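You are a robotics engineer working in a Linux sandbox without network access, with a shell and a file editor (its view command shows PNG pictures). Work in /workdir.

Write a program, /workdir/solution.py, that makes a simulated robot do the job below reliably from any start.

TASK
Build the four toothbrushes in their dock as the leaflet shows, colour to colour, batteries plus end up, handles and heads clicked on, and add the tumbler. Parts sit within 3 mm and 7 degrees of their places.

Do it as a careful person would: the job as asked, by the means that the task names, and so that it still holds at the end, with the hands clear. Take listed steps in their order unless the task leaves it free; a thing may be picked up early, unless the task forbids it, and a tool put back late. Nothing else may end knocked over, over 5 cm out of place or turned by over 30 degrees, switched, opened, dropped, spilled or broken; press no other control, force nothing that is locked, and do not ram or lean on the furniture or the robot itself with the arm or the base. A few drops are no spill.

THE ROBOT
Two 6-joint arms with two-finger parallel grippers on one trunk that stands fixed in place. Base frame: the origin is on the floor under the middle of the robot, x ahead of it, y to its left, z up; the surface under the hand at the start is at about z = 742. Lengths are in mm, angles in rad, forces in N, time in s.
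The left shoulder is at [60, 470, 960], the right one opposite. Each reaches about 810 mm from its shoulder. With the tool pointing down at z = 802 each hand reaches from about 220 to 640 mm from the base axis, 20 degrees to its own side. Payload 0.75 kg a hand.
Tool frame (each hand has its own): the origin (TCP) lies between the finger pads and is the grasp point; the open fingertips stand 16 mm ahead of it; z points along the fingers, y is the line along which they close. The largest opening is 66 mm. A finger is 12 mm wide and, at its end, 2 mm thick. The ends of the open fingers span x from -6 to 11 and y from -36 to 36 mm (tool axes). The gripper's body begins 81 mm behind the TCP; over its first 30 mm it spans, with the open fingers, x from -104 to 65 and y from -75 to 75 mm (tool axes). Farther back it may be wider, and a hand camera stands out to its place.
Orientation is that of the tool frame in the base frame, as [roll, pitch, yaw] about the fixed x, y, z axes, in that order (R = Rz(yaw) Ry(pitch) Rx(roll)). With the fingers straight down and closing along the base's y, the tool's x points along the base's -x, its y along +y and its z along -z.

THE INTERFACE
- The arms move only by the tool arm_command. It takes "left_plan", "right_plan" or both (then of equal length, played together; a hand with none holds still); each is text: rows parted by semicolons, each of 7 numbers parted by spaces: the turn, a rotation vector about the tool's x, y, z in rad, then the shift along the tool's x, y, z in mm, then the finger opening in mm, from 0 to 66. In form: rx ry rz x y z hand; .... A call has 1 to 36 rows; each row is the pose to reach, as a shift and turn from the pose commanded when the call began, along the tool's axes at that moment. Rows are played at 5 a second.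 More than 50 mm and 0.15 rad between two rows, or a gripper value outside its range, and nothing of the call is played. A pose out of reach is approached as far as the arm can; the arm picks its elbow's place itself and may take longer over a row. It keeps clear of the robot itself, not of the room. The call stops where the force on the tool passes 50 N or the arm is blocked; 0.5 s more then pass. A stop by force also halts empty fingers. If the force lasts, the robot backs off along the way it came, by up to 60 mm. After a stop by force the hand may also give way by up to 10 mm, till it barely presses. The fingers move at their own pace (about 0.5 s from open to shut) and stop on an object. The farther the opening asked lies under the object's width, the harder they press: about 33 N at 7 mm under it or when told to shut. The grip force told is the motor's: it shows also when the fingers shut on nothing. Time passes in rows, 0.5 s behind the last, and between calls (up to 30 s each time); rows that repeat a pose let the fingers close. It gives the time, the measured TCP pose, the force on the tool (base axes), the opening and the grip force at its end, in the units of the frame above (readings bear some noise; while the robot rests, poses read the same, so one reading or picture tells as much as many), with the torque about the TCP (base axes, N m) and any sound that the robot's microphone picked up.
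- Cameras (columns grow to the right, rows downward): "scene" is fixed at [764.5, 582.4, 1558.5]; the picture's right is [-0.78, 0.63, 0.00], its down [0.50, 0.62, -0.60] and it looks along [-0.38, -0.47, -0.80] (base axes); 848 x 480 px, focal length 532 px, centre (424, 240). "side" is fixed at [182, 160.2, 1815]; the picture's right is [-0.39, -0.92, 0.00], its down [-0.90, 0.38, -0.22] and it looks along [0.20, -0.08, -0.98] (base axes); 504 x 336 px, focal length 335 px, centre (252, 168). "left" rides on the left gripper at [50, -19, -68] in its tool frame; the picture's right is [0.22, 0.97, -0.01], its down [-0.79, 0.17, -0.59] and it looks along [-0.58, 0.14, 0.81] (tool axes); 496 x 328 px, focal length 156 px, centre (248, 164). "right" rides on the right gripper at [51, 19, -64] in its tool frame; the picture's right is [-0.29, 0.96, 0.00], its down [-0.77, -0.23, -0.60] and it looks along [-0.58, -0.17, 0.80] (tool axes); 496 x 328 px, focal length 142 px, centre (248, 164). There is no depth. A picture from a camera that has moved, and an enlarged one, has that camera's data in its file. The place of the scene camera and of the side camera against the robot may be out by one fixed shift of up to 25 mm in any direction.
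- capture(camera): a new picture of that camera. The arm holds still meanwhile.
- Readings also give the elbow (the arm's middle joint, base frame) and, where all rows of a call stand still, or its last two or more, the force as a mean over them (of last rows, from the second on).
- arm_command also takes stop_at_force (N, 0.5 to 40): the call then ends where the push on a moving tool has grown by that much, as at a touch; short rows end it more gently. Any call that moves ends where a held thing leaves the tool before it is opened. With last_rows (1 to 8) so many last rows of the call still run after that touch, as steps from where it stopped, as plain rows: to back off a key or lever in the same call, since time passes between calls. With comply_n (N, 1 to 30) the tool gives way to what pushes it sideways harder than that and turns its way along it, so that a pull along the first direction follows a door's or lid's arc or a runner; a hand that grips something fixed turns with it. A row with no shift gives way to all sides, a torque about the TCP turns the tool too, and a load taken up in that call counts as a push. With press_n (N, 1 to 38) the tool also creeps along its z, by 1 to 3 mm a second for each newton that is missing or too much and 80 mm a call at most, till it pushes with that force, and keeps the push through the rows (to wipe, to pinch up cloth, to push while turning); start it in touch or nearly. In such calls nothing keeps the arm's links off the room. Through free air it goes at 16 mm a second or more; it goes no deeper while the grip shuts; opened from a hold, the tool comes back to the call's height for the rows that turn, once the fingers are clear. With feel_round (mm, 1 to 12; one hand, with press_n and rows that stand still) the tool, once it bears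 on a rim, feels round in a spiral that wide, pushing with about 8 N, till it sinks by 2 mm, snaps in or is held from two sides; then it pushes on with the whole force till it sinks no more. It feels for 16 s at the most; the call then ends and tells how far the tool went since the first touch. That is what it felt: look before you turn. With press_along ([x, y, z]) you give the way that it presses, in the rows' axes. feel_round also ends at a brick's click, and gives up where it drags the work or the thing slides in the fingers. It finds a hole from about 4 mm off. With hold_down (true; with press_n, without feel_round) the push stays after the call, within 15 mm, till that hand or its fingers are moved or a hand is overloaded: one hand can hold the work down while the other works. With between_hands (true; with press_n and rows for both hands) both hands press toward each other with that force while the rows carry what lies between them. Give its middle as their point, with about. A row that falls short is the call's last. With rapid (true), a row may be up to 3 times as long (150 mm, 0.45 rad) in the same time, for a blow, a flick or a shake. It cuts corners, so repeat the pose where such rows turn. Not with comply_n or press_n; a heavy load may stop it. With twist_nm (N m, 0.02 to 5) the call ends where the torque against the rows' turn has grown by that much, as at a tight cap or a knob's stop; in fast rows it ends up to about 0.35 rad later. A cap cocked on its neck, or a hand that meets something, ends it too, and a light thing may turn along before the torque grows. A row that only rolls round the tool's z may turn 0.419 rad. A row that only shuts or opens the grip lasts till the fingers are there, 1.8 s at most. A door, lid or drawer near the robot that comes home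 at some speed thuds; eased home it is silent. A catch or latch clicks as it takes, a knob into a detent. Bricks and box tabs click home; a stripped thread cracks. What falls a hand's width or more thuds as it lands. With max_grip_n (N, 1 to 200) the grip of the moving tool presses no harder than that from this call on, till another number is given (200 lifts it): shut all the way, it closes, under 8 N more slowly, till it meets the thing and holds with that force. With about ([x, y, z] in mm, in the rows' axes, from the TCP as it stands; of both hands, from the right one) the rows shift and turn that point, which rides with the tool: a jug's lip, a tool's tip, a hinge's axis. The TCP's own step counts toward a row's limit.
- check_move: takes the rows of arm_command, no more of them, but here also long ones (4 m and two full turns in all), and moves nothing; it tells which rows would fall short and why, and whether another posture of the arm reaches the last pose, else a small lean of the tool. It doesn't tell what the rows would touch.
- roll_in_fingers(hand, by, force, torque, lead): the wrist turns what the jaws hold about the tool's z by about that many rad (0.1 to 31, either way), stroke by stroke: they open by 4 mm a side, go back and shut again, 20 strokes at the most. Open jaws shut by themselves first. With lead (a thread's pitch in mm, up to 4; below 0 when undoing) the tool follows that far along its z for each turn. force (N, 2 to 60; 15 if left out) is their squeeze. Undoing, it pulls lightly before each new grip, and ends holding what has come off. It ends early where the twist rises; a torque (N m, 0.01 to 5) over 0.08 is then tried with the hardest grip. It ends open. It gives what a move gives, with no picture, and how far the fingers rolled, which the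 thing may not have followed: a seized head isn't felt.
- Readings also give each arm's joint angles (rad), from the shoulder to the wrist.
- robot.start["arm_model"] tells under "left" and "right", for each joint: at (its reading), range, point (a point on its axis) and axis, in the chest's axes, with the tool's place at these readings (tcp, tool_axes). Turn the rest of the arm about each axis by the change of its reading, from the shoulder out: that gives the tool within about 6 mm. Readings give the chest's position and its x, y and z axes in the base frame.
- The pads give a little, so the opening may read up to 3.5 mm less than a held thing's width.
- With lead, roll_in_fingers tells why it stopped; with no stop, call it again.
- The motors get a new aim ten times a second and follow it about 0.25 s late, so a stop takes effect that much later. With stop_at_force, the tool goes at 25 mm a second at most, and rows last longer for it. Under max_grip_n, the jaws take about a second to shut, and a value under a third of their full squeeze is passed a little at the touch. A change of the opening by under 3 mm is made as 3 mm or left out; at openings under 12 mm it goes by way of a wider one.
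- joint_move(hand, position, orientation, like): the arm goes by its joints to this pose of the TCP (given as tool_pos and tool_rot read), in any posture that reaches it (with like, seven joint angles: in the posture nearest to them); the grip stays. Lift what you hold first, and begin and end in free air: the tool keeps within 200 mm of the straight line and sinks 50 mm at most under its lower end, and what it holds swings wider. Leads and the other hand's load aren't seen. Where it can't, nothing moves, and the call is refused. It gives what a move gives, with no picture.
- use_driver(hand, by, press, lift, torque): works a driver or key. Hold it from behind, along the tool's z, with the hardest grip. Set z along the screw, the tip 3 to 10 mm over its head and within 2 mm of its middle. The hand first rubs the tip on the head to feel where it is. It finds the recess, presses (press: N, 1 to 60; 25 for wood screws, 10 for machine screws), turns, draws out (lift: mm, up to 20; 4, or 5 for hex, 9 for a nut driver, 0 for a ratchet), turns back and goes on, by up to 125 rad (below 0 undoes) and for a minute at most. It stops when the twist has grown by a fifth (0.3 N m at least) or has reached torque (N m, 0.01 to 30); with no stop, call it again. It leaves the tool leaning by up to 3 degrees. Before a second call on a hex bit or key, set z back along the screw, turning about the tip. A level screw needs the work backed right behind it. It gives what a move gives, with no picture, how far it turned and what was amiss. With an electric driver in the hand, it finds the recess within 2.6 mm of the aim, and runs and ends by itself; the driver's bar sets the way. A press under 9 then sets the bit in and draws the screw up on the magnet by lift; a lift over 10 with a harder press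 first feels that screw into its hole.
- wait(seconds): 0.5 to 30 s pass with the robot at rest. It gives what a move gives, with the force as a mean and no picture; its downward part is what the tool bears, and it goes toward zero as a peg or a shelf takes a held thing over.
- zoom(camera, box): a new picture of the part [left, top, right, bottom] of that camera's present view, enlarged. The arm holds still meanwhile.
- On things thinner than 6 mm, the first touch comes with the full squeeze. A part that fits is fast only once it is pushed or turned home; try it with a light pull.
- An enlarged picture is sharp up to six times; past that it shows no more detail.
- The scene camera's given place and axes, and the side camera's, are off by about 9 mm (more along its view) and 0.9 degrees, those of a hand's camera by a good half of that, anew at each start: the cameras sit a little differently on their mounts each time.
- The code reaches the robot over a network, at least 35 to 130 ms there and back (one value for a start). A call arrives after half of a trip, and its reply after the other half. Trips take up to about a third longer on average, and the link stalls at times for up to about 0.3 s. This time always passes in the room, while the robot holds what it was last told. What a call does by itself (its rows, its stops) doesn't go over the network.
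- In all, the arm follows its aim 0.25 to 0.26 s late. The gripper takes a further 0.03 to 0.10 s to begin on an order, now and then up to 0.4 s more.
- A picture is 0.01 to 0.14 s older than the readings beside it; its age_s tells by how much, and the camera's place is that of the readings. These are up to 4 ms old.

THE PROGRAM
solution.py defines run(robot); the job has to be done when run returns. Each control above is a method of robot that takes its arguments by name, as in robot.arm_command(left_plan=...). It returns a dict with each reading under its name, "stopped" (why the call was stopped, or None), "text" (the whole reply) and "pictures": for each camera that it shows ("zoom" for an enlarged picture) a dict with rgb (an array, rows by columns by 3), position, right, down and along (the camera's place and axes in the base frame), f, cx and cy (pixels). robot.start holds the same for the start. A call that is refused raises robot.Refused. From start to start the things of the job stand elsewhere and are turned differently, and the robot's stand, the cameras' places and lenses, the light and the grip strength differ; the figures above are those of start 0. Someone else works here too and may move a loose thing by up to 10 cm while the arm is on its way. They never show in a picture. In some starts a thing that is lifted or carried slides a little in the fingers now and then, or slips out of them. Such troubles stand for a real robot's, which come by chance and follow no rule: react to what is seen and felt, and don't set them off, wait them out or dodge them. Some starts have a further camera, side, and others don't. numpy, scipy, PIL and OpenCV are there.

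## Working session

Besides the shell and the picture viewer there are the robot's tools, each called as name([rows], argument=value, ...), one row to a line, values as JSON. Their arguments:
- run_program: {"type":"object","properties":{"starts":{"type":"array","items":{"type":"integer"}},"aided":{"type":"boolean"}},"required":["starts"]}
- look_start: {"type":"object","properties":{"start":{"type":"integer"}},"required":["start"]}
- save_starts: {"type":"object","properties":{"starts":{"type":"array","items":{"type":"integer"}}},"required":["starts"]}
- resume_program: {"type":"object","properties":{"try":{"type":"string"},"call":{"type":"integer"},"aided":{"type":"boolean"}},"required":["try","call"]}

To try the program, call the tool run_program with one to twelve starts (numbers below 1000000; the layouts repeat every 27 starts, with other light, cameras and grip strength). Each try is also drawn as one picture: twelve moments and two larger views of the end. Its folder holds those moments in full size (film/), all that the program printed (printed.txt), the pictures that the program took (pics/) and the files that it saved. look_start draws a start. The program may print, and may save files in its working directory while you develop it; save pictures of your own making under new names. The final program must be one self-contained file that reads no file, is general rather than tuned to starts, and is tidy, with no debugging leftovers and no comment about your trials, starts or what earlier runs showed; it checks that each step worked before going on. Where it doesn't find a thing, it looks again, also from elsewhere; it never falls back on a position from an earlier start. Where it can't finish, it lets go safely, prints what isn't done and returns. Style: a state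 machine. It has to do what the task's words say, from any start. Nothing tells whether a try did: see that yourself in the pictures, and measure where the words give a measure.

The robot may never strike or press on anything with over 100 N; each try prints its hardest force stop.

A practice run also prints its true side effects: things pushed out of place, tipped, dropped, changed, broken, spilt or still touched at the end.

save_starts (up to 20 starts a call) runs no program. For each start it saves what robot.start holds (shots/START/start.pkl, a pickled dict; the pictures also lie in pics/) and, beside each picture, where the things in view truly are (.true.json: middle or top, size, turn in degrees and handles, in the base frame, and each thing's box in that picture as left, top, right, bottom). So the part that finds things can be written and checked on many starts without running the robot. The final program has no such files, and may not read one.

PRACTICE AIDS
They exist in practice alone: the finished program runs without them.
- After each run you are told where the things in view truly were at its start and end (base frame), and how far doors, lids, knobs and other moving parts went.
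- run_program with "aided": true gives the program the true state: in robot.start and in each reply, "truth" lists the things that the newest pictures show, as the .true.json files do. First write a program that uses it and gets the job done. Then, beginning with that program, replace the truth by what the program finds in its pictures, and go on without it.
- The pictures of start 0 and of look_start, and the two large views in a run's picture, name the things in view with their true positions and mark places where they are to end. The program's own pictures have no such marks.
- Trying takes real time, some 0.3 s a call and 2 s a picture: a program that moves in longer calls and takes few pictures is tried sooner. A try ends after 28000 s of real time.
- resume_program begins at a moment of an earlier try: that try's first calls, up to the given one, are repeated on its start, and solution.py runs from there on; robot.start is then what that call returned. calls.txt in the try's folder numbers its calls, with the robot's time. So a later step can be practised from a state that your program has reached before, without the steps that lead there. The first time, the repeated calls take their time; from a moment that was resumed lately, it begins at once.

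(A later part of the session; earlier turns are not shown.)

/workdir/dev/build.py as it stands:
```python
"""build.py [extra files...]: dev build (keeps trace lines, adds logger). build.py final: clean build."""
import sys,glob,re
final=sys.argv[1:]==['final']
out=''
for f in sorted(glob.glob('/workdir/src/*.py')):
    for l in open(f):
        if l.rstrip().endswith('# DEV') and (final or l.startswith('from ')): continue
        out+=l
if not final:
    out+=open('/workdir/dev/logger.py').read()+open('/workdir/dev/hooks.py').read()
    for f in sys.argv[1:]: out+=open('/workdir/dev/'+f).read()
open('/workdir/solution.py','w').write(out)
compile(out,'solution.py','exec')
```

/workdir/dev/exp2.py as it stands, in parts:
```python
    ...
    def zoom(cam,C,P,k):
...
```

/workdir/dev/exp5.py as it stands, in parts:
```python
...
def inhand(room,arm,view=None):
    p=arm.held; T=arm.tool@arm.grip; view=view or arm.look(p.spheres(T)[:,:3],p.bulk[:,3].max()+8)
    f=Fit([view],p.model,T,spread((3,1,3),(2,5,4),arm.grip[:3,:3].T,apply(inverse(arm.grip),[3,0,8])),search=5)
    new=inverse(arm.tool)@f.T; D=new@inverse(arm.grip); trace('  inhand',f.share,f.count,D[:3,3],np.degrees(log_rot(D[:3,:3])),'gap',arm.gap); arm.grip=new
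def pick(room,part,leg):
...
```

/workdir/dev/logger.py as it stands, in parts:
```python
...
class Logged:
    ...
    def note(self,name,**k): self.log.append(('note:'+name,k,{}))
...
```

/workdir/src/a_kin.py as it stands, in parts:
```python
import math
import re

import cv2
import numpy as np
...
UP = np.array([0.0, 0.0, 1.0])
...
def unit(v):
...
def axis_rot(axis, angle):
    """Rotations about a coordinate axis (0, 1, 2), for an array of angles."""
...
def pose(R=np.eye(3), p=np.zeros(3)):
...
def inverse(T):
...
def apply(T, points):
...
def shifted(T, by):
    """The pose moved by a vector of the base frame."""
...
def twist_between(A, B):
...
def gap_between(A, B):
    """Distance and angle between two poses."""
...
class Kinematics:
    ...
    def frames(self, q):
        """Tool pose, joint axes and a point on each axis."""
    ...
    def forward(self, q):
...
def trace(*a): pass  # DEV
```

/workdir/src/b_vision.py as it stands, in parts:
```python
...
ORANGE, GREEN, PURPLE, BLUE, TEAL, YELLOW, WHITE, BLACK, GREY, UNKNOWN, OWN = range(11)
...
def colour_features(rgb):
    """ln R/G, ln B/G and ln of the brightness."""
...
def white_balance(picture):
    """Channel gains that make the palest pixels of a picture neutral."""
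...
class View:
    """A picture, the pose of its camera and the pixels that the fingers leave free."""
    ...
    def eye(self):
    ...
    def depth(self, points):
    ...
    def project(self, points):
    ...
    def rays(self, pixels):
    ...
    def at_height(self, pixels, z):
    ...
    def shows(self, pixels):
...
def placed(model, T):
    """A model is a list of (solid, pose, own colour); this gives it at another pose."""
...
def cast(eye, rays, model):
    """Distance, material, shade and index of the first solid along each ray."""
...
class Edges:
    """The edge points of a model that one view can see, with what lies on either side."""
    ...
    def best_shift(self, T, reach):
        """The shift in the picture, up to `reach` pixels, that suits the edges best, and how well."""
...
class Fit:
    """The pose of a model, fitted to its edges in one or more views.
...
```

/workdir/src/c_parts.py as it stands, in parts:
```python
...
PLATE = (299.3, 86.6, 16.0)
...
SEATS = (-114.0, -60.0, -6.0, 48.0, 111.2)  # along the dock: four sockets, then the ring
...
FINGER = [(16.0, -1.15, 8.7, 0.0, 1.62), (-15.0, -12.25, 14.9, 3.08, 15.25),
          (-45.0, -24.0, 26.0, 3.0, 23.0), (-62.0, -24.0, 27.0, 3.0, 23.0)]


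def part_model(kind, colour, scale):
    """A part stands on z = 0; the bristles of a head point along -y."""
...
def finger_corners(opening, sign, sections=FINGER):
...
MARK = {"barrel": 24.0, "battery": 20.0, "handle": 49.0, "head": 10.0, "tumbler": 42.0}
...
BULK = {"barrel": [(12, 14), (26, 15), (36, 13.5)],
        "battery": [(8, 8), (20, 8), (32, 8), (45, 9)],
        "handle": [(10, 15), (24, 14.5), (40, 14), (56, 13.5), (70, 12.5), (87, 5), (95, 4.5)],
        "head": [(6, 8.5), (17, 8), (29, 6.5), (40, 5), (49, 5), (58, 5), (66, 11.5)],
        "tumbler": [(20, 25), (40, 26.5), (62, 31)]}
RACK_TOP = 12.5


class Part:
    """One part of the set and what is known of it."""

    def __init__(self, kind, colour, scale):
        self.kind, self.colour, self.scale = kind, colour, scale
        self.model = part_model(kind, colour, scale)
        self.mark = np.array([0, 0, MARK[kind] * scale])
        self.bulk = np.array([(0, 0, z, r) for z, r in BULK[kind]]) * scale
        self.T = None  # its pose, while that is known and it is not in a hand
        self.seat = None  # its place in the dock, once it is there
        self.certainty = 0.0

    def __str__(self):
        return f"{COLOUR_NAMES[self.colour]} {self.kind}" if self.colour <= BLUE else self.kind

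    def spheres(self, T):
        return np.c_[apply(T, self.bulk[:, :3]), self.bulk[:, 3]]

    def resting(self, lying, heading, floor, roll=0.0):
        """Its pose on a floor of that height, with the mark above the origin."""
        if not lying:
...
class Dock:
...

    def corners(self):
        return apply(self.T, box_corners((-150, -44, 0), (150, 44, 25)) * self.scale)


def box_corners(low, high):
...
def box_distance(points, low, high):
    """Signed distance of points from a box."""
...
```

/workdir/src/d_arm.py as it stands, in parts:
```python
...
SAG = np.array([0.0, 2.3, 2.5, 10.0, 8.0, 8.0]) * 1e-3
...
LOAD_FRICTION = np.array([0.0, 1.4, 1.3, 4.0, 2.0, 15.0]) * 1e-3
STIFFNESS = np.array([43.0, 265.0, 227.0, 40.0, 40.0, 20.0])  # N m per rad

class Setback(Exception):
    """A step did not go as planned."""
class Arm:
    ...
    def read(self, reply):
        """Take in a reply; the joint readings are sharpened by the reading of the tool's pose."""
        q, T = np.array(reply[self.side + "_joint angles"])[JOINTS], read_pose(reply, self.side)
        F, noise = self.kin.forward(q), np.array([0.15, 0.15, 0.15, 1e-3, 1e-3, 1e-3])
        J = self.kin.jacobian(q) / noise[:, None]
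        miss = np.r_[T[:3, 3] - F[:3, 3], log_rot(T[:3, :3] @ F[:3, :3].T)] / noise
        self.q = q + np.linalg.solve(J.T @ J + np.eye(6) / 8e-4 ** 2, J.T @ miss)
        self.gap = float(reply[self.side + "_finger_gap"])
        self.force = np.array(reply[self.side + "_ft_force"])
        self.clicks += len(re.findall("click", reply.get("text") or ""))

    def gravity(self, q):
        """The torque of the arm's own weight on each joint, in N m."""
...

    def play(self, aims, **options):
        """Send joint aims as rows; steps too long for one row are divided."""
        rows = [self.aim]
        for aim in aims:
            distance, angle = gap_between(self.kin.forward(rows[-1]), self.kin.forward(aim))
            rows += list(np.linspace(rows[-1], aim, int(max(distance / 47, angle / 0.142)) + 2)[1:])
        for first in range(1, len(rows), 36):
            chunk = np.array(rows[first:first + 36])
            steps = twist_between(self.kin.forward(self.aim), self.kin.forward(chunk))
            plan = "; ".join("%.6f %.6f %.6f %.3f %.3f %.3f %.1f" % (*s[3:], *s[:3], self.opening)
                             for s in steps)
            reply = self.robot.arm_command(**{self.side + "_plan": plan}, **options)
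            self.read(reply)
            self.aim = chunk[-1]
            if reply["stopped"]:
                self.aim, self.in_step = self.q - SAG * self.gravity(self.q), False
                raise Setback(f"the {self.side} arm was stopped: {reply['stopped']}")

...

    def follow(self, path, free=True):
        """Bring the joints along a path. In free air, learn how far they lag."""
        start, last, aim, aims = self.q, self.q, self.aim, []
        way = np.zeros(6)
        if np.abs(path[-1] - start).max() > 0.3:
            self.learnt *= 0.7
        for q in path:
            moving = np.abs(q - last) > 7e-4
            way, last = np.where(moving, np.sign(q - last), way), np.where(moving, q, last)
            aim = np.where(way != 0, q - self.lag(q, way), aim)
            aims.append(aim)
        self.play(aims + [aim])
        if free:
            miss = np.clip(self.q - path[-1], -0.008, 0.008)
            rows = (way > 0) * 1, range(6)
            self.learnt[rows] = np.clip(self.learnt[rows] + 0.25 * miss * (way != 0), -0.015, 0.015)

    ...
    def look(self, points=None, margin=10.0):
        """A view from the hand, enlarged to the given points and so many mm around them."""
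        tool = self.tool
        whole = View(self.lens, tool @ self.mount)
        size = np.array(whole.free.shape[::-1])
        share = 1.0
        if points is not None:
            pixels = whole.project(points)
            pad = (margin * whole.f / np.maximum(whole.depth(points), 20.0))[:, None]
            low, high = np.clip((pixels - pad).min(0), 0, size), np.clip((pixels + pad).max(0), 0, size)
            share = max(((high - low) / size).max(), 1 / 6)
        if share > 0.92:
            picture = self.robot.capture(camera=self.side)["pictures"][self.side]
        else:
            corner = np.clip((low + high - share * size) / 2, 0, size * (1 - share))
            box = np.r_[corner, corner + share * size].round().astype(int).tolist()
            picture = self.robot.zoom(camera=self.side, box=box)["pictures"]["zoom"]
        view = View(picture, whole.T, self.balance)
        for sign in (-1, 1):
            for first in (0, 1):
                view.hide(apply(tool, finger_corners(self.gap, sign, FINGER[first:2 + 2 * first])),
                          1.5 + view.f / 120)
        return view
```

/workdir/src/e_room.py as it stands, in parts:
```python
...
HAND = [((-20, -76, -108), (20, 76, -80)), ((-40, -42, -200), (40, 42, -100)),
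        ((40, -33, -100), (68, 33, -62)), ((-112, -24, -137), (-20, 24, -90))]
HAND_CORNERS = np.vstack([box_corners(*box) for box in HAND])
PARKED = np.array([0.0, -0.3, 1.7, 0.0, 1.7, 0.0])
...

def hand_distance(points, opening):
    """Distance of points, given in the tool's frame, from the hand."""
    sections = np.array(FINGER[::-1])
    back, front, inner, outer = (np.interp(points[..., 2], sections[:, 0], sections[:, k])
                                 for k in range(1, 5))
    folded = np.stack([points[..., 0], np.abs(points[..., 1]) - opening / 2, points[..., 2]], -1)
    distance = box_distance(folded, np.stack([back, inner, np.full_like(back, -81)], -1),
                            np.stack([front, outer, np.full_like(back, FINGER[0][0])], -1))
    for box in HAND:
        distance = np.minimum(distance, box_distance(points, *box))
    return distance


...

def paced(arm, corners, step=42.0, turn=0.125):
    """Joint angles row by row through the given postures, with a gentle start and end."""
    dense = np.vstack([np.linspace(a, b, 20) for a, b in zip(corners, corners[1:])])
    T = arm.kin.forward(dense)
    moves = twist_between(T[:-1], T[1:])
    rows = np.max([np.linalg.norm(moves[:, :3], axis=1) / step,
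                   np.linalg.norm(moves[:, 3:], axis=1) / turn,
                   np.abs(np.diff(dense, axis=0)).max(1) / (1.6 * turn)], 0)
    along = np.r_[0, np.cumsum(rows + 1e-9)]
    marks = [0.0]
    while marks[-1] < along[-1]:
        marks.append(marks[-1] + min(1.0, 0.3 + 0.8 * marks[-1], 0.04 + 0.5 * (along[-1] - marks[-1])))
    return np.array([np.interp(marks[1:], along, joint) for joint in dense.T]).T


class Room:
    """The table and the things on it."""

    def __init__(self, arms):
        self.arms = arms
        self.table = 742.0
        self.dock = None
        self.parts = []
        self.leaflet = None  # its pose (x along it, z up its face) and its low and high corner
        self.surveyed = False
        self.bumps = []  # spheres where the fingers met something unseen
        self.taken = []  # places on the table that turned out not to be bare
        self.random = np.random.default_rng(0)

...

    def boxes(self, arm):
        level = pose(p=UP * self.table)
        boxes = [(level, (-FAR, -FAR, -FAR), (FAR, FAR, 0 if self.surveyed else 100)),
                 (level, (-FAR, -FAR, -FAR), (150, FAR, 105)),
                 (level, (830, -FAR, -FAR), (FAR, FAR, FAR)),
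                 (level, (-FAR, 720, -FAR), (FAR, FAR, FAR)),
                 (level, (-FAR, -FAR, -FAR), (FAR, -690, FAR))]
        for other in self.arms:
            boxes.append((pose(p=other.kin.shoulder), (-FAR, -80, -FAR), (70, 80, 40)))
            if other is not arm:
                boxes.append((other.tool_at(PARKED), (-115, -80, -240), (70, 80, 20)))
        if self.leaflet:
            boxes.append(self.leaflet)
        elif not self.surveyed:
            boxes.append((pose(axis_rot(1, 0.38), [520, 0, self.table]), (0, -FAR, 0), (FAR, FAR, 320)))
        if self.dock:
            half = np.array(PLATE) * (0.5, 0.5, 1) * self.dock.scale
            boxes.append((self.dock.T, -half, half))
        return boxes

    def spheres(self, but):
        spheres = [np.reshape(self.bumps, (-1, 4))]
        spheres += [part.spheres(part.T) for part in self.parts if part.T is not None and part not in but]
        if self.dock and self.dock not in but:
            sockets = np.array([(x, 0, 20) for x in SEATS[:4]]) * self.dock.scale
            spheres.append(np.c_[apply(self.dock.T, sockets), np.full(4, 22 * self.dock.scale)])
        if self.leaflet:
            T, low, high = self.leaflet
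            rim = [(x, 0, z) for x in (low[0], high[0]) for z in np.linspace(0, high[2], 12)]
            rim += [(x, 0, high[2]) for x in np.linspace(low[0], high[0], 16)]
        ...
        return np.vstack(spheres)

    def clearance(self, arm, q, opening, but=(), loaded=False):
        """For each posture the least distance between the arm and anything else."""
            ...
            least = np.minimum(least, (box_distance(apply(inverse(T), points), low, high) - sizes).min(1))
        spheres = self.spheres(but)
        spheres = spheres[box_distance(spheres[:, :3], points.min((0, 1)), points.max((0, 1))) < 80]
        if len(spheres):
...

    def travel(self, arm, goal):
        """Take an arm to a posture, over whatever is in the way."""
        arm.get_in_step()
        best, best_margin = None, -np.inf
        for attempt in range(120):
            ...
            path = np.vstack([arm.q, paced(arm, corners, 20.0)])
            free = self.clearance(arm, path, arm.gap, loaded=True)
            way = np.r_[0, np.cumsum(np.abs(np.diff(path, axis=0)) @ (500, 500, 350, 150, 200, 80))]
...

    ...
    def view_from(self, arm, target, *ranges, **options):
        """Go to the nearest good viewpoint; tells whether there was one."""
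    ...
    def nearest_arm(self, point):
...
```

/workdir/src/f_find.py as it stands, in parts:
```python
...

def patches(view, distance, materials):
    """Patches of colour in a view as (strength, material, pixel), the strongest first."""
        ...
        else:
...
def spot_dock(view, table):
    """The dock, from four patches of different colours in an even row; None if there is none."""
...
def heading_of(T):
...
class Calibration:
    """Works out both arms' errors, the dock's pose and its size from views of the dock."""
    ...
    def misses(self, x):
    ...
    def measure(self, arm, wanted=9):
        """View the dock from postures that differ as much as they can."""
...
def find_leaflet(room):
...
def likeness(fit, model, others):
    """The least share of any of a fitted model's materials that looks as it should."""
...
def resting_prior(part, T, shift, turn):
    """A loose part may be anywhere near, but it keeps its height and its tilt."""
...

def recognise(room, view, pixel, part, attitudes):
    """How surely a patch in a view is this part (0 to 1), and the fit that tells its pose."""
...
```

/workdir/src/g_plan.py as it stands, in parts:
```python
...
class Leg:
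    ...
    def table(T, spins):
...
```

View /workdir/v/a.png

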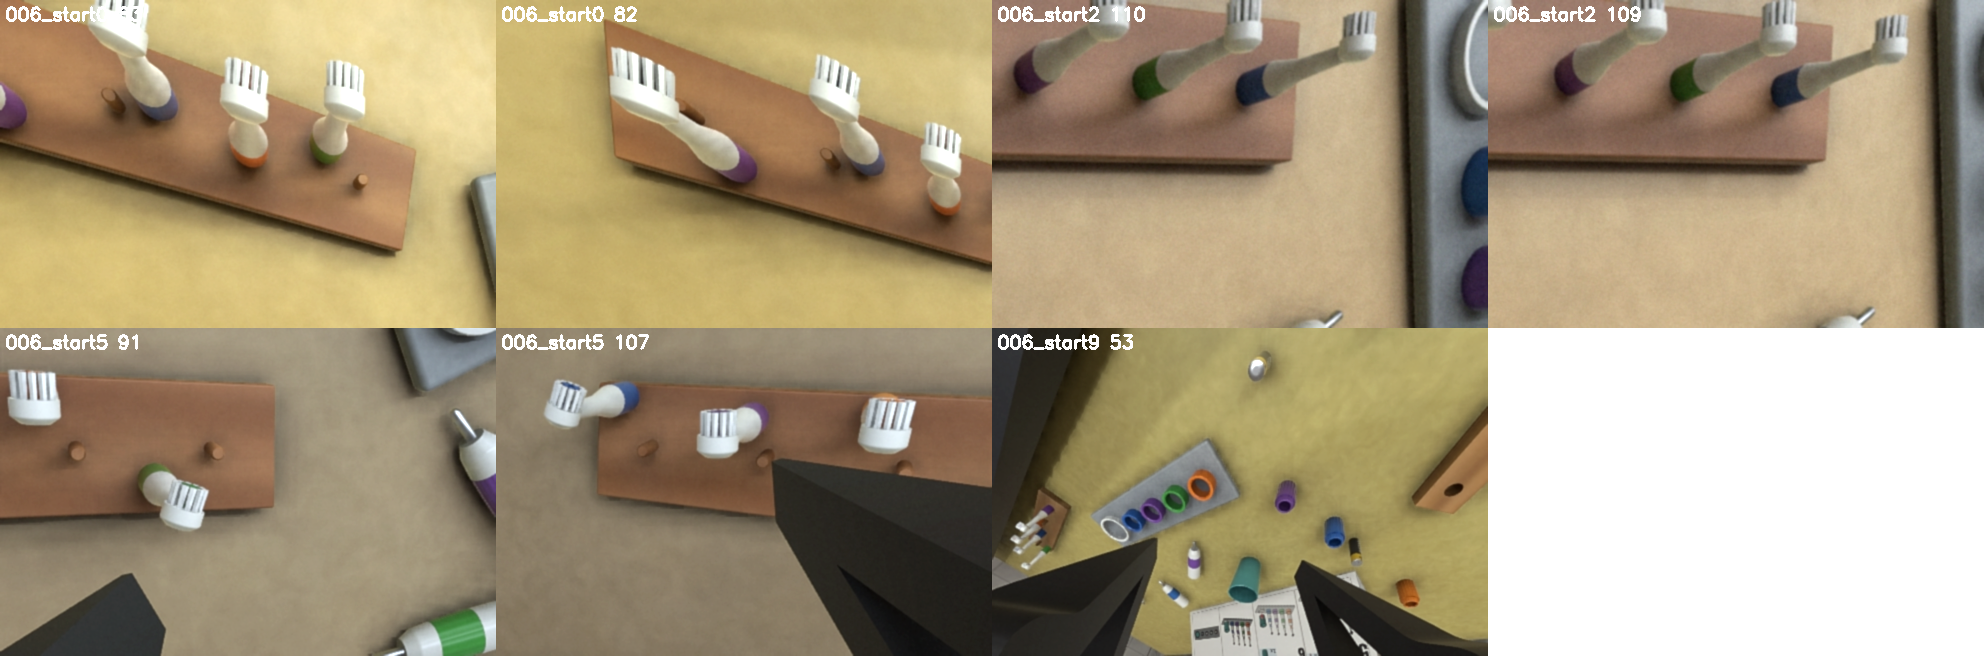

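```bash
cd /workdir
python - <<'E'
import re
def sub(path,old,new,n=1):
    s=open(path).read(); assert s.count(old)>=1,(path,old); open(path,'w').write(s.replace(old,new) if n==0 else s.replace(old,new,n))
def cut(path,a,b,new):
    s=open(path).read(); i=s.index(a); j=s.index(b,i) if b else len(s); open(path,'w').write(s[:i]+new+s[j:])
open('dev/ed.py','w').write('''def sub(path,old,new,n=1):
    path='/workdir/src/'+path; s=open(path).read(); assert s.count(old)>=1,(path,old); assert n==0 or s.count(old)==1,('many',old); open(path,'w').write(s.replace(old,new))
def cut(path,a,b,new):
    path='/workdir/src/'+path; s=open(path).read(); i=s.index(a); j=s.index(b,i) if b else len(s); open(path,'w').write(s[:i]+new+s[j:])
''')
p='src/c_parts.py'
cut(p,'RACK_TOP = 12.5','    def __str__','''RACK_TOP = 12.5
# Per kind, in the leaflet's order: the height of its foot in the dock, and how deep it goes in.
HOMES = {"barrel": (16.0, 19.3), "battery": (24.0, 37.4), "handle": (53.0, 8.4),
         "head": (134.0, 17.5), "tumbler": (16.0, 10.0)}
HOSTS = {"battery": "barrel", "handle": "barrel", "head": "handle"}
CLICKING = ("handle", "head")


class Part:
    """One part of the set and what is known of it."""

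    def __init__(self, kind, colour, scale, seat):
        self.kind, self.colour, self.scale, self.seat = kind, colour, scale, seat
        self.model = part_model(kind, colour, scale)
        self.mark = np.array([0, 0, MARK[kind] * scale])
        self.bulk = np.array([(0, 0, z, r) for z, r in BULK[kind]]) * scale
        self.home = pose(p=np.array([SEATS[seat], 0, HOMES[kind][0]]) * scale)
        self.depth = HOMES[kind][1] * scale
        self.T = None  # its pose, while that is known and it is not in a hand
        self.in_dock = self.clicked = self.done = False
        self.setbacks = 0

''')
sub(p,'''    def corners(self):
''','''    def parts(self):
        """The parts that belong in it, in the order of building."""
        own = {"battery": BLACK, "tumbler": TEAL}
        return [Part(kind, own.get(kind) or self.colours[seat], self.scale, seat)
                for kind in HOMES for seat in ((4,) if kind == "tumbler" else (3, 2, 1, 0))]

    def corners(self):
''')
p='src/d_arm.py'
sub(p,'[43.0, 265.0, 227.0, 40.0, 40.0, 20.0]','[150.0, 270.0, 280.0, 80.0, 95.0, 38.0]')
sub(p,'''        self.clicks += len(re.findall("click", reply.get("text") or ""))
''','''
    def call(self, control, **arguments):
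        """One call to the robot; the clicks that it heard are counted."""
        try:
            reply = getattr(self.robot, control)(**arguments)
        except self.robot.Refused as refusal:
            raise Setback(f"{control} was refused: {refusal}") from refusal
        self.clicks += len(re.findall(r"heard.*(?:snap|click)", reply["text"]))
        return reply
''')
cut(p,'    def play(self','    def follow(','''    def give(self, q):
        """How far the aims must lie beyond a posture for each newton of a push straight down."""
        T, axes, points = self.kin.frames(q + self.offsets)
        lever = (T @ (PAD_MIDDLE, 0, 8, 1))[..., None, :3] - points
        return -1e-3 * np.cross(axes, lever)[..., 2] / STIFFNESS

    def play(self, aims, **options):
        """Send joint aims as rows; steps too long for one row are divided."""
        self.get_in_step()
        rows = [self.aim]
        for aim in aims:
            distance, angle = gap_between(self.kin.forward(rows[-1]), self.kin.forward(aim))
            rows += list(np.linspace(rows[-1], aim, int(max(distance / 47, angle / 0.142)) + 2)[1:])
        for first in range(1, len(rows), 36):
            chunk = np.array(rows[first:first + 36])
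            steps = twist_between(self.kin.forward(self.aim), self.kin.forward(chunk))
            plan = "; ".join("%.6f %.6f %.6f %.3f %.3f %.3f %.1f" % (*s[3:], *s[:3], self.opening)
                             for s in steps)
            reply = self.call("arm_command", **{self.side + "_plan": plan}, **options)
            self.read(reply)
            self.aim = chunk[-1]
            if reply["stopped"] or "out of reach" in reply["text"]:
                self.aim, self.in_step = self.q - SAG * self.gravity(self.q), False
                raise Setback(f"the {self.side} arm stopped: {reply['stopped'] or 'out of reach'}")

    def get_in_step(self):
        """Rows count from the commanded pose; this makes that pose known, where the robot allows."""
        if not self.in_step:
            T = self.kin.forward(self.aim)
            with suppress(Setback):
                reply = self.call("joint_move", hand=self.side, position=T[:3, 3].tolist(),
                                  orientation=Rotation.from_matrix(T[:3, :3]).as_euler("xyz").tolist(),
                                  like=np.insert(self.aim, 2, 0).tolist())
                self.read(reply)
                self.in_step = not reply["stopped"]

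''')
sub(p,'''        if free:
            miss =''','''        if free and np.abs(self.q - path[-1]).max() > 0.04:
            self.aim, self.in_step = self.q - SAG * self.gravity(self.q), False
            raise Setback(f"the {self.side} arm did not get where it was sent")
        if free:
            miss =''')
sub(p,'self.robot.capture(camera=self.side)','self.call("capture", camera=self.side)')
sub(p,'self.robot.zoom(camera=self.side, box=box)','self.call("zoom", camera=self.side, box=box)')
sub('src/a_kin.py','import re\n','import re\nfrom contextlib import suppress\n')
sub('src/c_parts.py','''(-62.0, -24.0, 27.0, 3.0, 23.0)]
''','''(-62.0, -24.0, 27.0, 3.0, 23.0)]
PAD_MIDDLE = 3.0  # the fingers' middle line, along the tool's x
''')
p='src/e_room.py'
cut(p,'HAND_CORNERS =','def hand_distance','''HAND_POINTS = np.array([(x, y, z) for low, high in HAND for x in np.linspace(low[0], high[0], 3)
                        for y in np.linspace(low[1], high[1], 3) for z in (low[2], high[2])])
PARKED = np.array([0.0, -0.3, 1.7, 0.0, 1.7, 0.0])
FAR = 3000.0
PLATFORM = (-FAR, -FAR, -FAR), (178.0, FAR, 840.0)  # what the robot's arms stand on
CELL = 8.0
CELLS = np.stack(np.meshgrid(np.arange(160, 801, CELL), np.arange(-680, 681, CELL), indexing="ij"), -1)
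CLUTTER = 33.0  # the height allowed for holders and racks on the table


''')
sub(p,'''def paced(''','''def off_platform(arm, q, opening):
    """How far the robot, by its own reckoning, is from its platform in each posture."""
    tool, _, joints = arm.kin.frames(q)
    points = apply(tool, np.vstack([HAND_POINTS] + [finger_corners(opening, s) for s in (-1, 1)]))
    return np.minimum(box_distance(points, *PLATFORM).min(1), box_distance(joints[:, 3], *PLATFORM) - 50)


def paced(''')
cut(p,'        self.surveyed = False\n','    def boxes','''        self.bare = np.zeros(CELLS.shape[:2], bool)
        self.clutter = np.zeros(CELLS.shape[:2], bool)
        self.to_clutter = np.full(CELLS.shape[:2], FAR)
        self.random = np.random.default_rng(0)

    def missing(self):
        return [part for part in self.parts if part.T is None and all(arm.held is not part for arm in self.arms)]

    def others(self, *but):
        """The solids of everything known, but for some things."""
        things = [self.dock] + [part for part in self.parts if part.T is not None]
        solids = [solid for thing in things if thing not in but for solid in placed(thing.model, thing.T)]
        return solids + [solid for arm in self.arms if arm.held and arm.held not in but
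                         for solid in placed(arm.held.model, arm.tool @ arm.grip)]

    def behind_leaflet(self, eye, points, depth=12.0):
        """Whether the leaflet hides each of these points."""
        if not self.leaflet:
            return np.zeros(np.shape(points)[:-1], bool)
        line = apply(inverse(self.leaflet[0]), np.linspace(eye + 0 * points, points, 12))
        return box_distance(line, *self.leaflet[1:]).min(0) < -depth

    def to_things(self, spots, *but):
        """The distance, seen from above, from spots on the table to the nearest known thing."""
        spheres, half = self.spheres(but), np.array(PLATE) * self.dock.scale / 2
        to_spheres = np.linalg.norm(spots[:, None, :2] - spheres[:, :2], axis=2) - spheres[:, 3]
        return np.minimum(to_spheres.min(1), box_distance(apply(inverse(self.dock.T), spots), -half, half))

    def map_table(self, view):
        """Note where a wide view shows bare table, and where something unknown stands on it."""
        spots = np.dstack([CELLS, np.full(CELLS.shape[:2], self.table)])
        seen = (unit(view.eye - spots)[..., 2] > 0.5) & (spots[..., 0] > PLATFORM[1][0] + 15)
        seen &= ~self.behind_leaflet(view.eye, spots, 0.0)
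        plain, clear, usual = [], [], None
        for points in (spots, spots + 20 * UP):
            pixels = view.project(points)
            shown = seen & view.shows(pixels)
            shown[shown] = np.isinf(cast(view.eye, unit(points[shown] - view.eye), self.others())[0])
            if shown.sum() < 600:
                return
            features = np.dstack(colour_features(view.colours(pixels)))
            usual = commonest(features[shown], TABLE_SPREAD) if usual is None else usual
            plain.append(shown & (np.abs(features - usual) < TABLE_SPREAD).all(-1))
            clear.append(shown)
        self.bare = np.where(clear[0], plain[0], self.bare)
        self.clutter = (self.clutter | clear[0] & clear[1]) & ~plain[0] & ~plain[1]
        self.clutter[self.clutter] = self.to_things(spots[self.clutter]) > 6
        solid = ndimage.binary_opening(self.clutter, np.ones((2, 2)))
        self.to_clutter = CELL * ndimage.distance_transform_edt(~solid) if solid.any() else self.to_clutter

''')
sub(p,'''class Room:
''','''def commonest(samples, spread):
    """The middle of the densest cluster of samples."""
    near = (np.abs(samples[::len(samples) // 150, None] - samples) < spread).all(-1)
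    return np.median(samples[near[near.sum(1).argmax()]], axis=0)


class Room:
''')
sub(p,'''holders and racks on the table
''','''holders and racks on the table
TABLE_SPREAD = np.array([0.08, 0.16, 0.5])  # of the table's colour features within one view
''')
cut(p,'        level = pose(p=UP','        for other in self.arms','''        level, unsure = pose(p=UP * self.table), not self.parts or self.missing()
        boxes = [(np.eye(4), *PLATFORM),
                 (level, (830, -FAR, -FAR), (FAR, FAR, FAR)),
                 (level, (-FAR, 720, -FAR), (FAR, FAR, FAR)),
                 (level, (-FAR, -FAR, -FAR), (FAR, -690, FAR))]
        if unsure and self.searching:
            boxes.append((level, (-FAR, -FAR, -FAR), (FAR, FAR, 90)))
''')
sub(p,"level, unsure = pose(p=UP * self.table), not self.parts or self.missing()","level = pose(p=UP * self.table)")
sub(p,"if unsure and self.searching:","if self.searching:")
sub(p,"        self.bare = np.zeros","        self.searching = True  # while parts may stand anywhere, the hands keep high\n        self.bare = np.zeros")
sub(p,'        elif not self.surveyed:','        elif self.searching:')
sub(p,'spheres = [np.reshape(self.bumps, (-1, 4))]','spheres = [np.zeros((0, 4))]')
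cut(p,'    def clearance(','        spheres = self.spheres(but)\n        spheres = spheres[','''    def clearance(self, arm, q, opening, but=(), working=False):
        """For each posture the least distance between the arm and anything else.

        At work, its load is left out and the fingertips may come close to the table.
        """
        tool, _, joints = arm.kin.frames(q + arm.offsets)
        tool = arm.base @ tool @ arm.tip
        forearm = apply(arm.base, joints[:, 3:4] + np.array([[0.0], [0.2], [0.4]]) * (
            joints[:, 2:3] - joints[:, 3:4]))
        load = arm.held.spheres(arm.grip) if arm.held and not working else np.zeros((0, 4))
        balls = np.concatenate([forearm, apply(tool, load[:, :3])], 1)
        radii = np.r_[[40.0] * 3, load[:, 3]]
        fingers = np.vstack([finger_corners(opening, sign) for sign in (-1, 1)])
        points = np.concatenate([balls, apply(tool, np.vstack([HAND_POINTS, fingers]))], 1)
        sizes = np.r_[radii, np.zeros(len(HAND_POINTS) + len(fingers))]
        height = points[..., 2] - self.table - sizes
        aside = ndimage.map_coordinates(self.to_clutter, ((points[..., :2] - CELLS[0, 0]) / CELL).T,
                                        order=1, mode="nearest").T - CELL / 2 - sizes
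        to_clutter = np.maximum(aside, height - CLUTTER)
        if working:
            height[:, -len(fingers):] *= 5
            to_clutter[:, -len(fingers):] = np.maximum(to_clutter[:, -len(fingers):], 1.1)
        least = np.minimum(np.minimum(height, to_clutter).min(1), off_platform(arm, q, opening) + 4)
        for T, low, high in self.boxes(arm):
            least = np.minimum(least, (box_distance(apply(inverse(T), points), low, high) - sizes).min(1))
''')
sub(p,'arm.gap, loaded=True)','arm.gap)',0)
sub(p,'''        arm.get_in_step()
        best, best_margin''','''        best, best_margin''')
p='src/f_find.py'
cut(p,'def recognise(',None,'''def certainty(fit, part, others):
    """How surely a fit has found the part, from 0 to 1."""
    return fit.share * min(1.0, likeness(fit, part.model, others) / 0.55) if fit.count > 14 else 0.0


def recognise(room, view, pixel, part, lying, floor):
    """How surely a patch in a view is this part, and the pose that it would have."""
    guesses = []
    for heading in np.linspace(0, 2 * np.pi, 36 if lying else 12 if part.kind == "head" else 1, False):
        for roll in (0, 1.57, 3.14, 4.71) if lying and part.kind == "head" else (0,):
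            T = part.resting(lying, heading, room.table + floor * part.scale, roll)
            guesses.append(shifted(T, view.at_height(pixel, apply(T, part.mark)[2]) * (1, 1, 0)))

    def promise(T):
        edges = Edges(view, part.model, T, spacing=5.0)
        reach = 6 * view.f / max(view.depth(T[:3, 3]), 50)
        return edges.best_shift(T, reach)[1] if len(edges.points) > 10 else 0.0

    others = room.others(part)
    fits = [Fit([view], part.model, T, resting_prior(part, T, 12, 20), others, 8 + part.bulk[0, 3] / 2)
            for T in sorted(guesses, key=promise)[-3:]]
    return max(((certainty(fit, part, others), fit.T) for fit in fits), key=lambda result: result[0])


def look_closely(room, arm, part, T, prior=None):
    """Fit a part in an enlarged view: how surely it is there (None if hidden), and its pose."""
    view = arm.look(part.spheres(T)[:, :3], part.bulk[:, 3].max() + 16)
    others = room.others(part)
    if len(Edges(view, part.model, T, others).points) < 35:
        return None, T
    guesses = [T @ pose(axis_rot(2, turn)) for turn in (TURNS if part.kind == "head" else (0.0,))]
    fits = [Fit([view], part.model, G, resting_prior(part, G, 6, 20) if prior is None else prior, others, 9)
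            for G in guesses]
    fit = max(fits, key=lambda fit: fit.share)
    trace("  close", part, fit.share, fit.count, certainty(fit, part, others), fit.T[:3, 3] - T[:3, 3], np.degrees(heading_of(fit.T)))  # DEV
    return certainty(fit, part, others), fit.T


def attitudes(part, fallen):
    """The ways in which a part may rest: whether it lies, and the height of what it rests on."""
    usual = part.kind == "handle", RACK_TOP if part.kind == "head" else 0.0
    return sorted({usual, (False, 0.0), (True, 0.0), (True, 14.5)}) if fallen else [usual]


def scan(room, arm, centre, fallen):
    """Look for the missing parts around a point of the table, from where the hand is."""
    view = arm.look(centre + box_corners((-TILE, -TILE, 0), (TILE, TILE, 100)) * 0.55)
    colours = sorted({part.colour for part in room.missing()})
    for _, colour, pixel in patches(view, np.linalg.norm(centre - view.eye), colours):
        spot = view.at_height(pixel, room.table + 20)
        wanted = {part.kind: part for part in room.missing()[::-1] if part.colour == colour}
        if (not wanted or np.abs(spot - centre).max() > 0.8 * TILE or spot[0] < PLATFORM[1][0]
                or room.behind_leaflet(view.eye, spot)
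                or np.isfinite(cast(view.eye, view.rays(pixel[None]), room.others())[0][0])):
            continue
        results = [(*recognise(room, view, pixel, part, *attitude), part)
                   for part in wanted.values() for attitude in attitudes(part, fallen)]
        trace("scan", colour, spot.round(), [(p.kind, round(c, 2)) for c, _, p in results])  # DEV
        results = [(*look_closely(room, arm, part, T), part)
                   for sure, T, part in sorted(results, key=lambda result: -result[0])[:3] if sure > 0.4]
        sure, T, part = max(results, key=lambda result: result[0] or 0.0, default=(0.0, None, None))
        if (sure or 0.0) > SURE:
            part.T = T


def survey(room, near, wanted=None):
    """Go over the table piece by piece, from several sides, for one part or for all."""
    tiles = np.array([(x, y, room.table) for x in 265 + TILE * np.arange(4) for y in TILE * np.arange(-3.5, 4)])
    tiles = np.vstack([np.r_[near[:2], room.table], tiles])
    if room.leaflet:
        tiles = tiles[box_distance(apply(inverse(room.leaflet[0]), tiles), *room.leaflet[1:]) > -45]
    area = tiles[:, None] + [(x, y, 20) for x in TILE * np.linspace(-0.45, 0.45, 4)
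                             for y in TILE * np.linspace(-0.45, 0.45, 4)]
    looks, bearings = np.zeros(len(tiles)), np.zeros(len(tiles))
    room.searching = True
    while looks.min() < 3 and (wanted.T is None if wanted else room.missing()):
        distance = np.linalg.norm(tiles[:, :2] - near[:2], axis=1)
        k = np.argmin(np.where(looks < 3, distance + looks * (250 if wanted else FAR), np.inf))
        arm, least = room.nearest_arm(tiles[k]), looks[k]
        aside = 0.9 * (least > 0)
        looks[k] += 1
        if not room.view_from(arm, tiles[k], (220, 340), (45, 64),
                              (bearings[k] + aside, bearings[k] + 2 * np.pi - aside)):
            continue
        wide = arm.look()
        sight = tiles - wide.eye
        good = ((wide.shows(wide.project(area)).mean(1) > 0.9) & (np.linalg.norm(sight, axis=1) < 440)
                & (np.abs(unit(sight)[:, 2] + 0.76) < 0.19) & (looks <= least))
        looks += good
        for j in [k, *np.flatnonzero(good)]:
            bearings[j] = math.atan2(sight[j, 1], sight[j, 0])
            if room.missing():
                scan(room, arm, tiles[j], bool(wanted) or least > 0)
        room.map_table(wide)
        near = near if wanted else tiles[k]
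    room.searching = False
''')
sub(p,'''def patches(''','''TILE = 160.0  # the table is searched in squares of this size
SURE = 0.62
TURNS = np.arange(8) * np.pi / 4


def patches(''')
E
cat > dev/exp3.py <<'E'
def setup(robot):
    arms=[Arm(robot,s) for s in ('left','right')]; room=Room(arms)
    for c in ('left','right','scene'):
        p=robot.start['pictures'][c]; d=spot_dock(View(p,balance=white_balance(p)),742.)
        room.dock=room.dock or d
    cal=Calibration(room)
    for a in arms: trace('cal',cal.measure(a),len(cal.sightings[a]),room.dock.scale,room.dock.T[:3,3],np.degrees(heading_of(room.dock.T)),float(np.std(cal.misses(cal.x)[41:])))
    s=room.dock.scale
    room.parts=room.dock.parts()
    find_leaflet(room); trace('leaflet',room.leaflet and (room.leaflet[0][:3,3],room.leaflet[0][:3,1],np.array(room.leaflet[1:]).ravel()))
    survey(room,np.array([300,500.]))
    robot.note('state',x=cal.x*cal.SPREAD,dock=(room.dock.colours,s,room.dock.T),leaflet=room.leaflet,parts=[(p.kind,p.colour,p.T,p.seat) for p in room.parts],mounts=[a.mount for a in arms],maps=(room.bare,room.clutter,room.to_clutter))
    print('missing',[str(p) for p in room.parts if p.T is None],robot.n)
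    return arms,room
def main(robot):
    arms,room=setup(robot)
E
python dev/build.py exp3.py; grep -h -o "heard.*" runs/010_start0/trace.txt | sort | uniq -c | head; python - <<'E'
import pickle
log=pickle.load(open('/workdir/runs/010_start0/log.pkl','rb'))
print([r for n,k,r in log if n=='zoom'][0])
print([r['text'] for n,k,r in log if 'heard' in r.get('text','')][0])
E
```

```text
      1 heard: snap']
{'stopped': None, 'text': '2.01 times; it has an f, cx and cy of its own', '2.01 times; it has an f, cx and cy of its own': '', 'truth': [{'name': 'toothbrush dock', 'centre': [366.0, -22.0, 759.0], 'size': [297.0, 87.0, 35.0], 'yaw': -81.0, 'tilt': 0, 'foot_top_z': [742.0, 777.0]}, {'name': 'orange battery barrel', 'centre': [258.0, 176.0, 764.0], 'size': [27.0, 27.0, 45.0], 'yaw': 24.0, 'tilt': 0, 'foot_top_z': [742.0, 787.0]}, {'name': 'battery', 'centre': [618.0, 312.0, 768.0], 'size': [14.0, 14.0, 52.0], 'yaw': -140.0, 'tilt': 0, 'foot_top_z': [742.0, 793.0]}, {'name': 'green battery barrel', 'centre': [312.0, 230.0, 764.0], 'size': [27.0, 27.0, 45.0], 'yaw': -35.0, 'tilt': 0, 'foot_top_z': [742.0, 787.0]}, {'name': 'battery', 'centre': [366.0, 389.0, 768.0], 'size': [14.0, 14.0, 52.0], 'yaw': 170.0, 'tilt': 0, 'foot_top_z': [742.0, 793.0]}, {'name': 'purple battery barrel', 'centre': [237.0, 447.0, 764.0], 'size': [27.0, 27.0, 45.0], 'yaw': 21.0, 'tilt': 0, 'foot_top_z': [742.0, 787.0]}, {'name': 'battery', 'centre': [479.0, 9.0, 768.0], 'size': [14.0, 14.0, 52.0], 'yaw': -65.0, 'tilt': 0, 'foot_top_z': [742.0, 793.0]}, {'name': 'blue battery barrel', 'centre': [570.0, 445.0, 764.0], 'size': [27.0, 27.0, 45.0], 'yaw': 138.0, 'tilt': 0, 'foot_top_z': [742.0, 787.0]}, {'name': 'battery', 'centre': [398.0, 266.0, 768.0], 'size': [14.0, 14.0, 52.0], 'yaw': 128.0, 'tilt':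 0, 'foot_top_z': [742.0, 793.0]}, {'name': 'rinsing tumbler', 'centre': [474.0, 111.0, 780.0], 'size': [55.0, 54.0, 77.0], 'yaw': 51.0, 'tilt': 0, 'foot_top_z': [742.0, 819.0]}, {'name': 'orange motor handle', 'centre': [484.0, -225.0, 754.0], 'size': [27.0, 27.0, 98.0], 'yaw': -170.0, 'tilt': 93, 'foot_top_z': [736.0, 772.0]}, {'name': 'orange brush head', 'centre': [331.0, -275.0, 791.0], 'size': [14.0, 18.0, 73.0], 'yaw': -109.0, 'tilt': 0, 'foot_top_z': [754.0, 827.0]}, {'name': 'green motor handle', 'centre': [560.0, -149.0, 754.0], 'size': [27.0, 27.0, 98.0], 'yaw': -104.0, 'tilt': 93, 'foot_top_z': [736.0, 772.0]}, {'name': 'green brush head', 'centre': [330.0, -243.0, 791.0], 'size': [14.0, 18.0, 73.0], 'yaw': -104.0, 'tilt': 0, 'foot_top_z': [754.0, 827.0]}, {'name': 'purple motor handle', 'centre': [555.0, -352.0, 754.0], 'size': [27.0, 27.0, 98.0], 'yaw': 158.0, 'tilt': 93, 'foot_top_z': [736.0, 772.0]}, {'name': 'purple brush head', 'centre': [317.0, -355.0, 791.0], 'size': [14.0, 18.0, 73.0], 'yaw': -110.0, 'tilt': 0, 'foot_top_z': [754.0, 827.0]}], 'pictures': {'zoom': {'position': array([159. , -76.5, 979.2]), 'right': array([-0.2337,  0.9691,  0.0789]), 'down': array([ 0.3025, -0.0046,  0.9532]), 'along': array([ 0.924 ,  0.2466, -0.292 ]), 'f': 313.0, 'cx': 258.1, 'cy': 330.0, 'age_s': 0.033}}}
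time: 425.1
left_tool_pos: [332.4, 470.3, 1116.2]
left_tool_rot: [3.138, 0.045, -3.14]
left_ft_force: [6.8, -0.5, 2.3]
left_wrist_torque: [-0.07, -0.08, -0.03]
left_finger_gap: 26.9
left_grasp_force: 0.0
left_joint angles: [0.002, -0.302, 0.0, 1.7, -0.003, 1.698, 0.002]
left_elbow: [28.0, 470.0, 1264.2]
right_tool_pos: [331.9, 93.6, 837.3]
right_tool_rot: [3.116, 1.159, -2.719]
right_ft_force: [0.4, 0.2, 25.7]
right_wrist_torque: [0.1, -0.31, -0.08]
right_finger_gap: 23.8
right_grasp_force: 32.9
right_joint angles: [1.353, 0.86, 0.0, 1.412, -1.655, 0.806, 2.171]
right_elbow: [118.0, -210.0, 1110.9]
right hand out of reach, approached as far as the arm can: row 3 (row 3: the arm would meet the robot's body; short by 3.0 mm and 0.0 rad)
right joints allow a turn about the tool's z of: [0.873, 0.0]
chest position: [-0.2, 0.0, 960.0]
chest axes: [[1.0, 0.0, 0.0003], [0.0, 1.0, 0.0001], [-0.0003, -0.0001, 1.0]]
heard: snap
```

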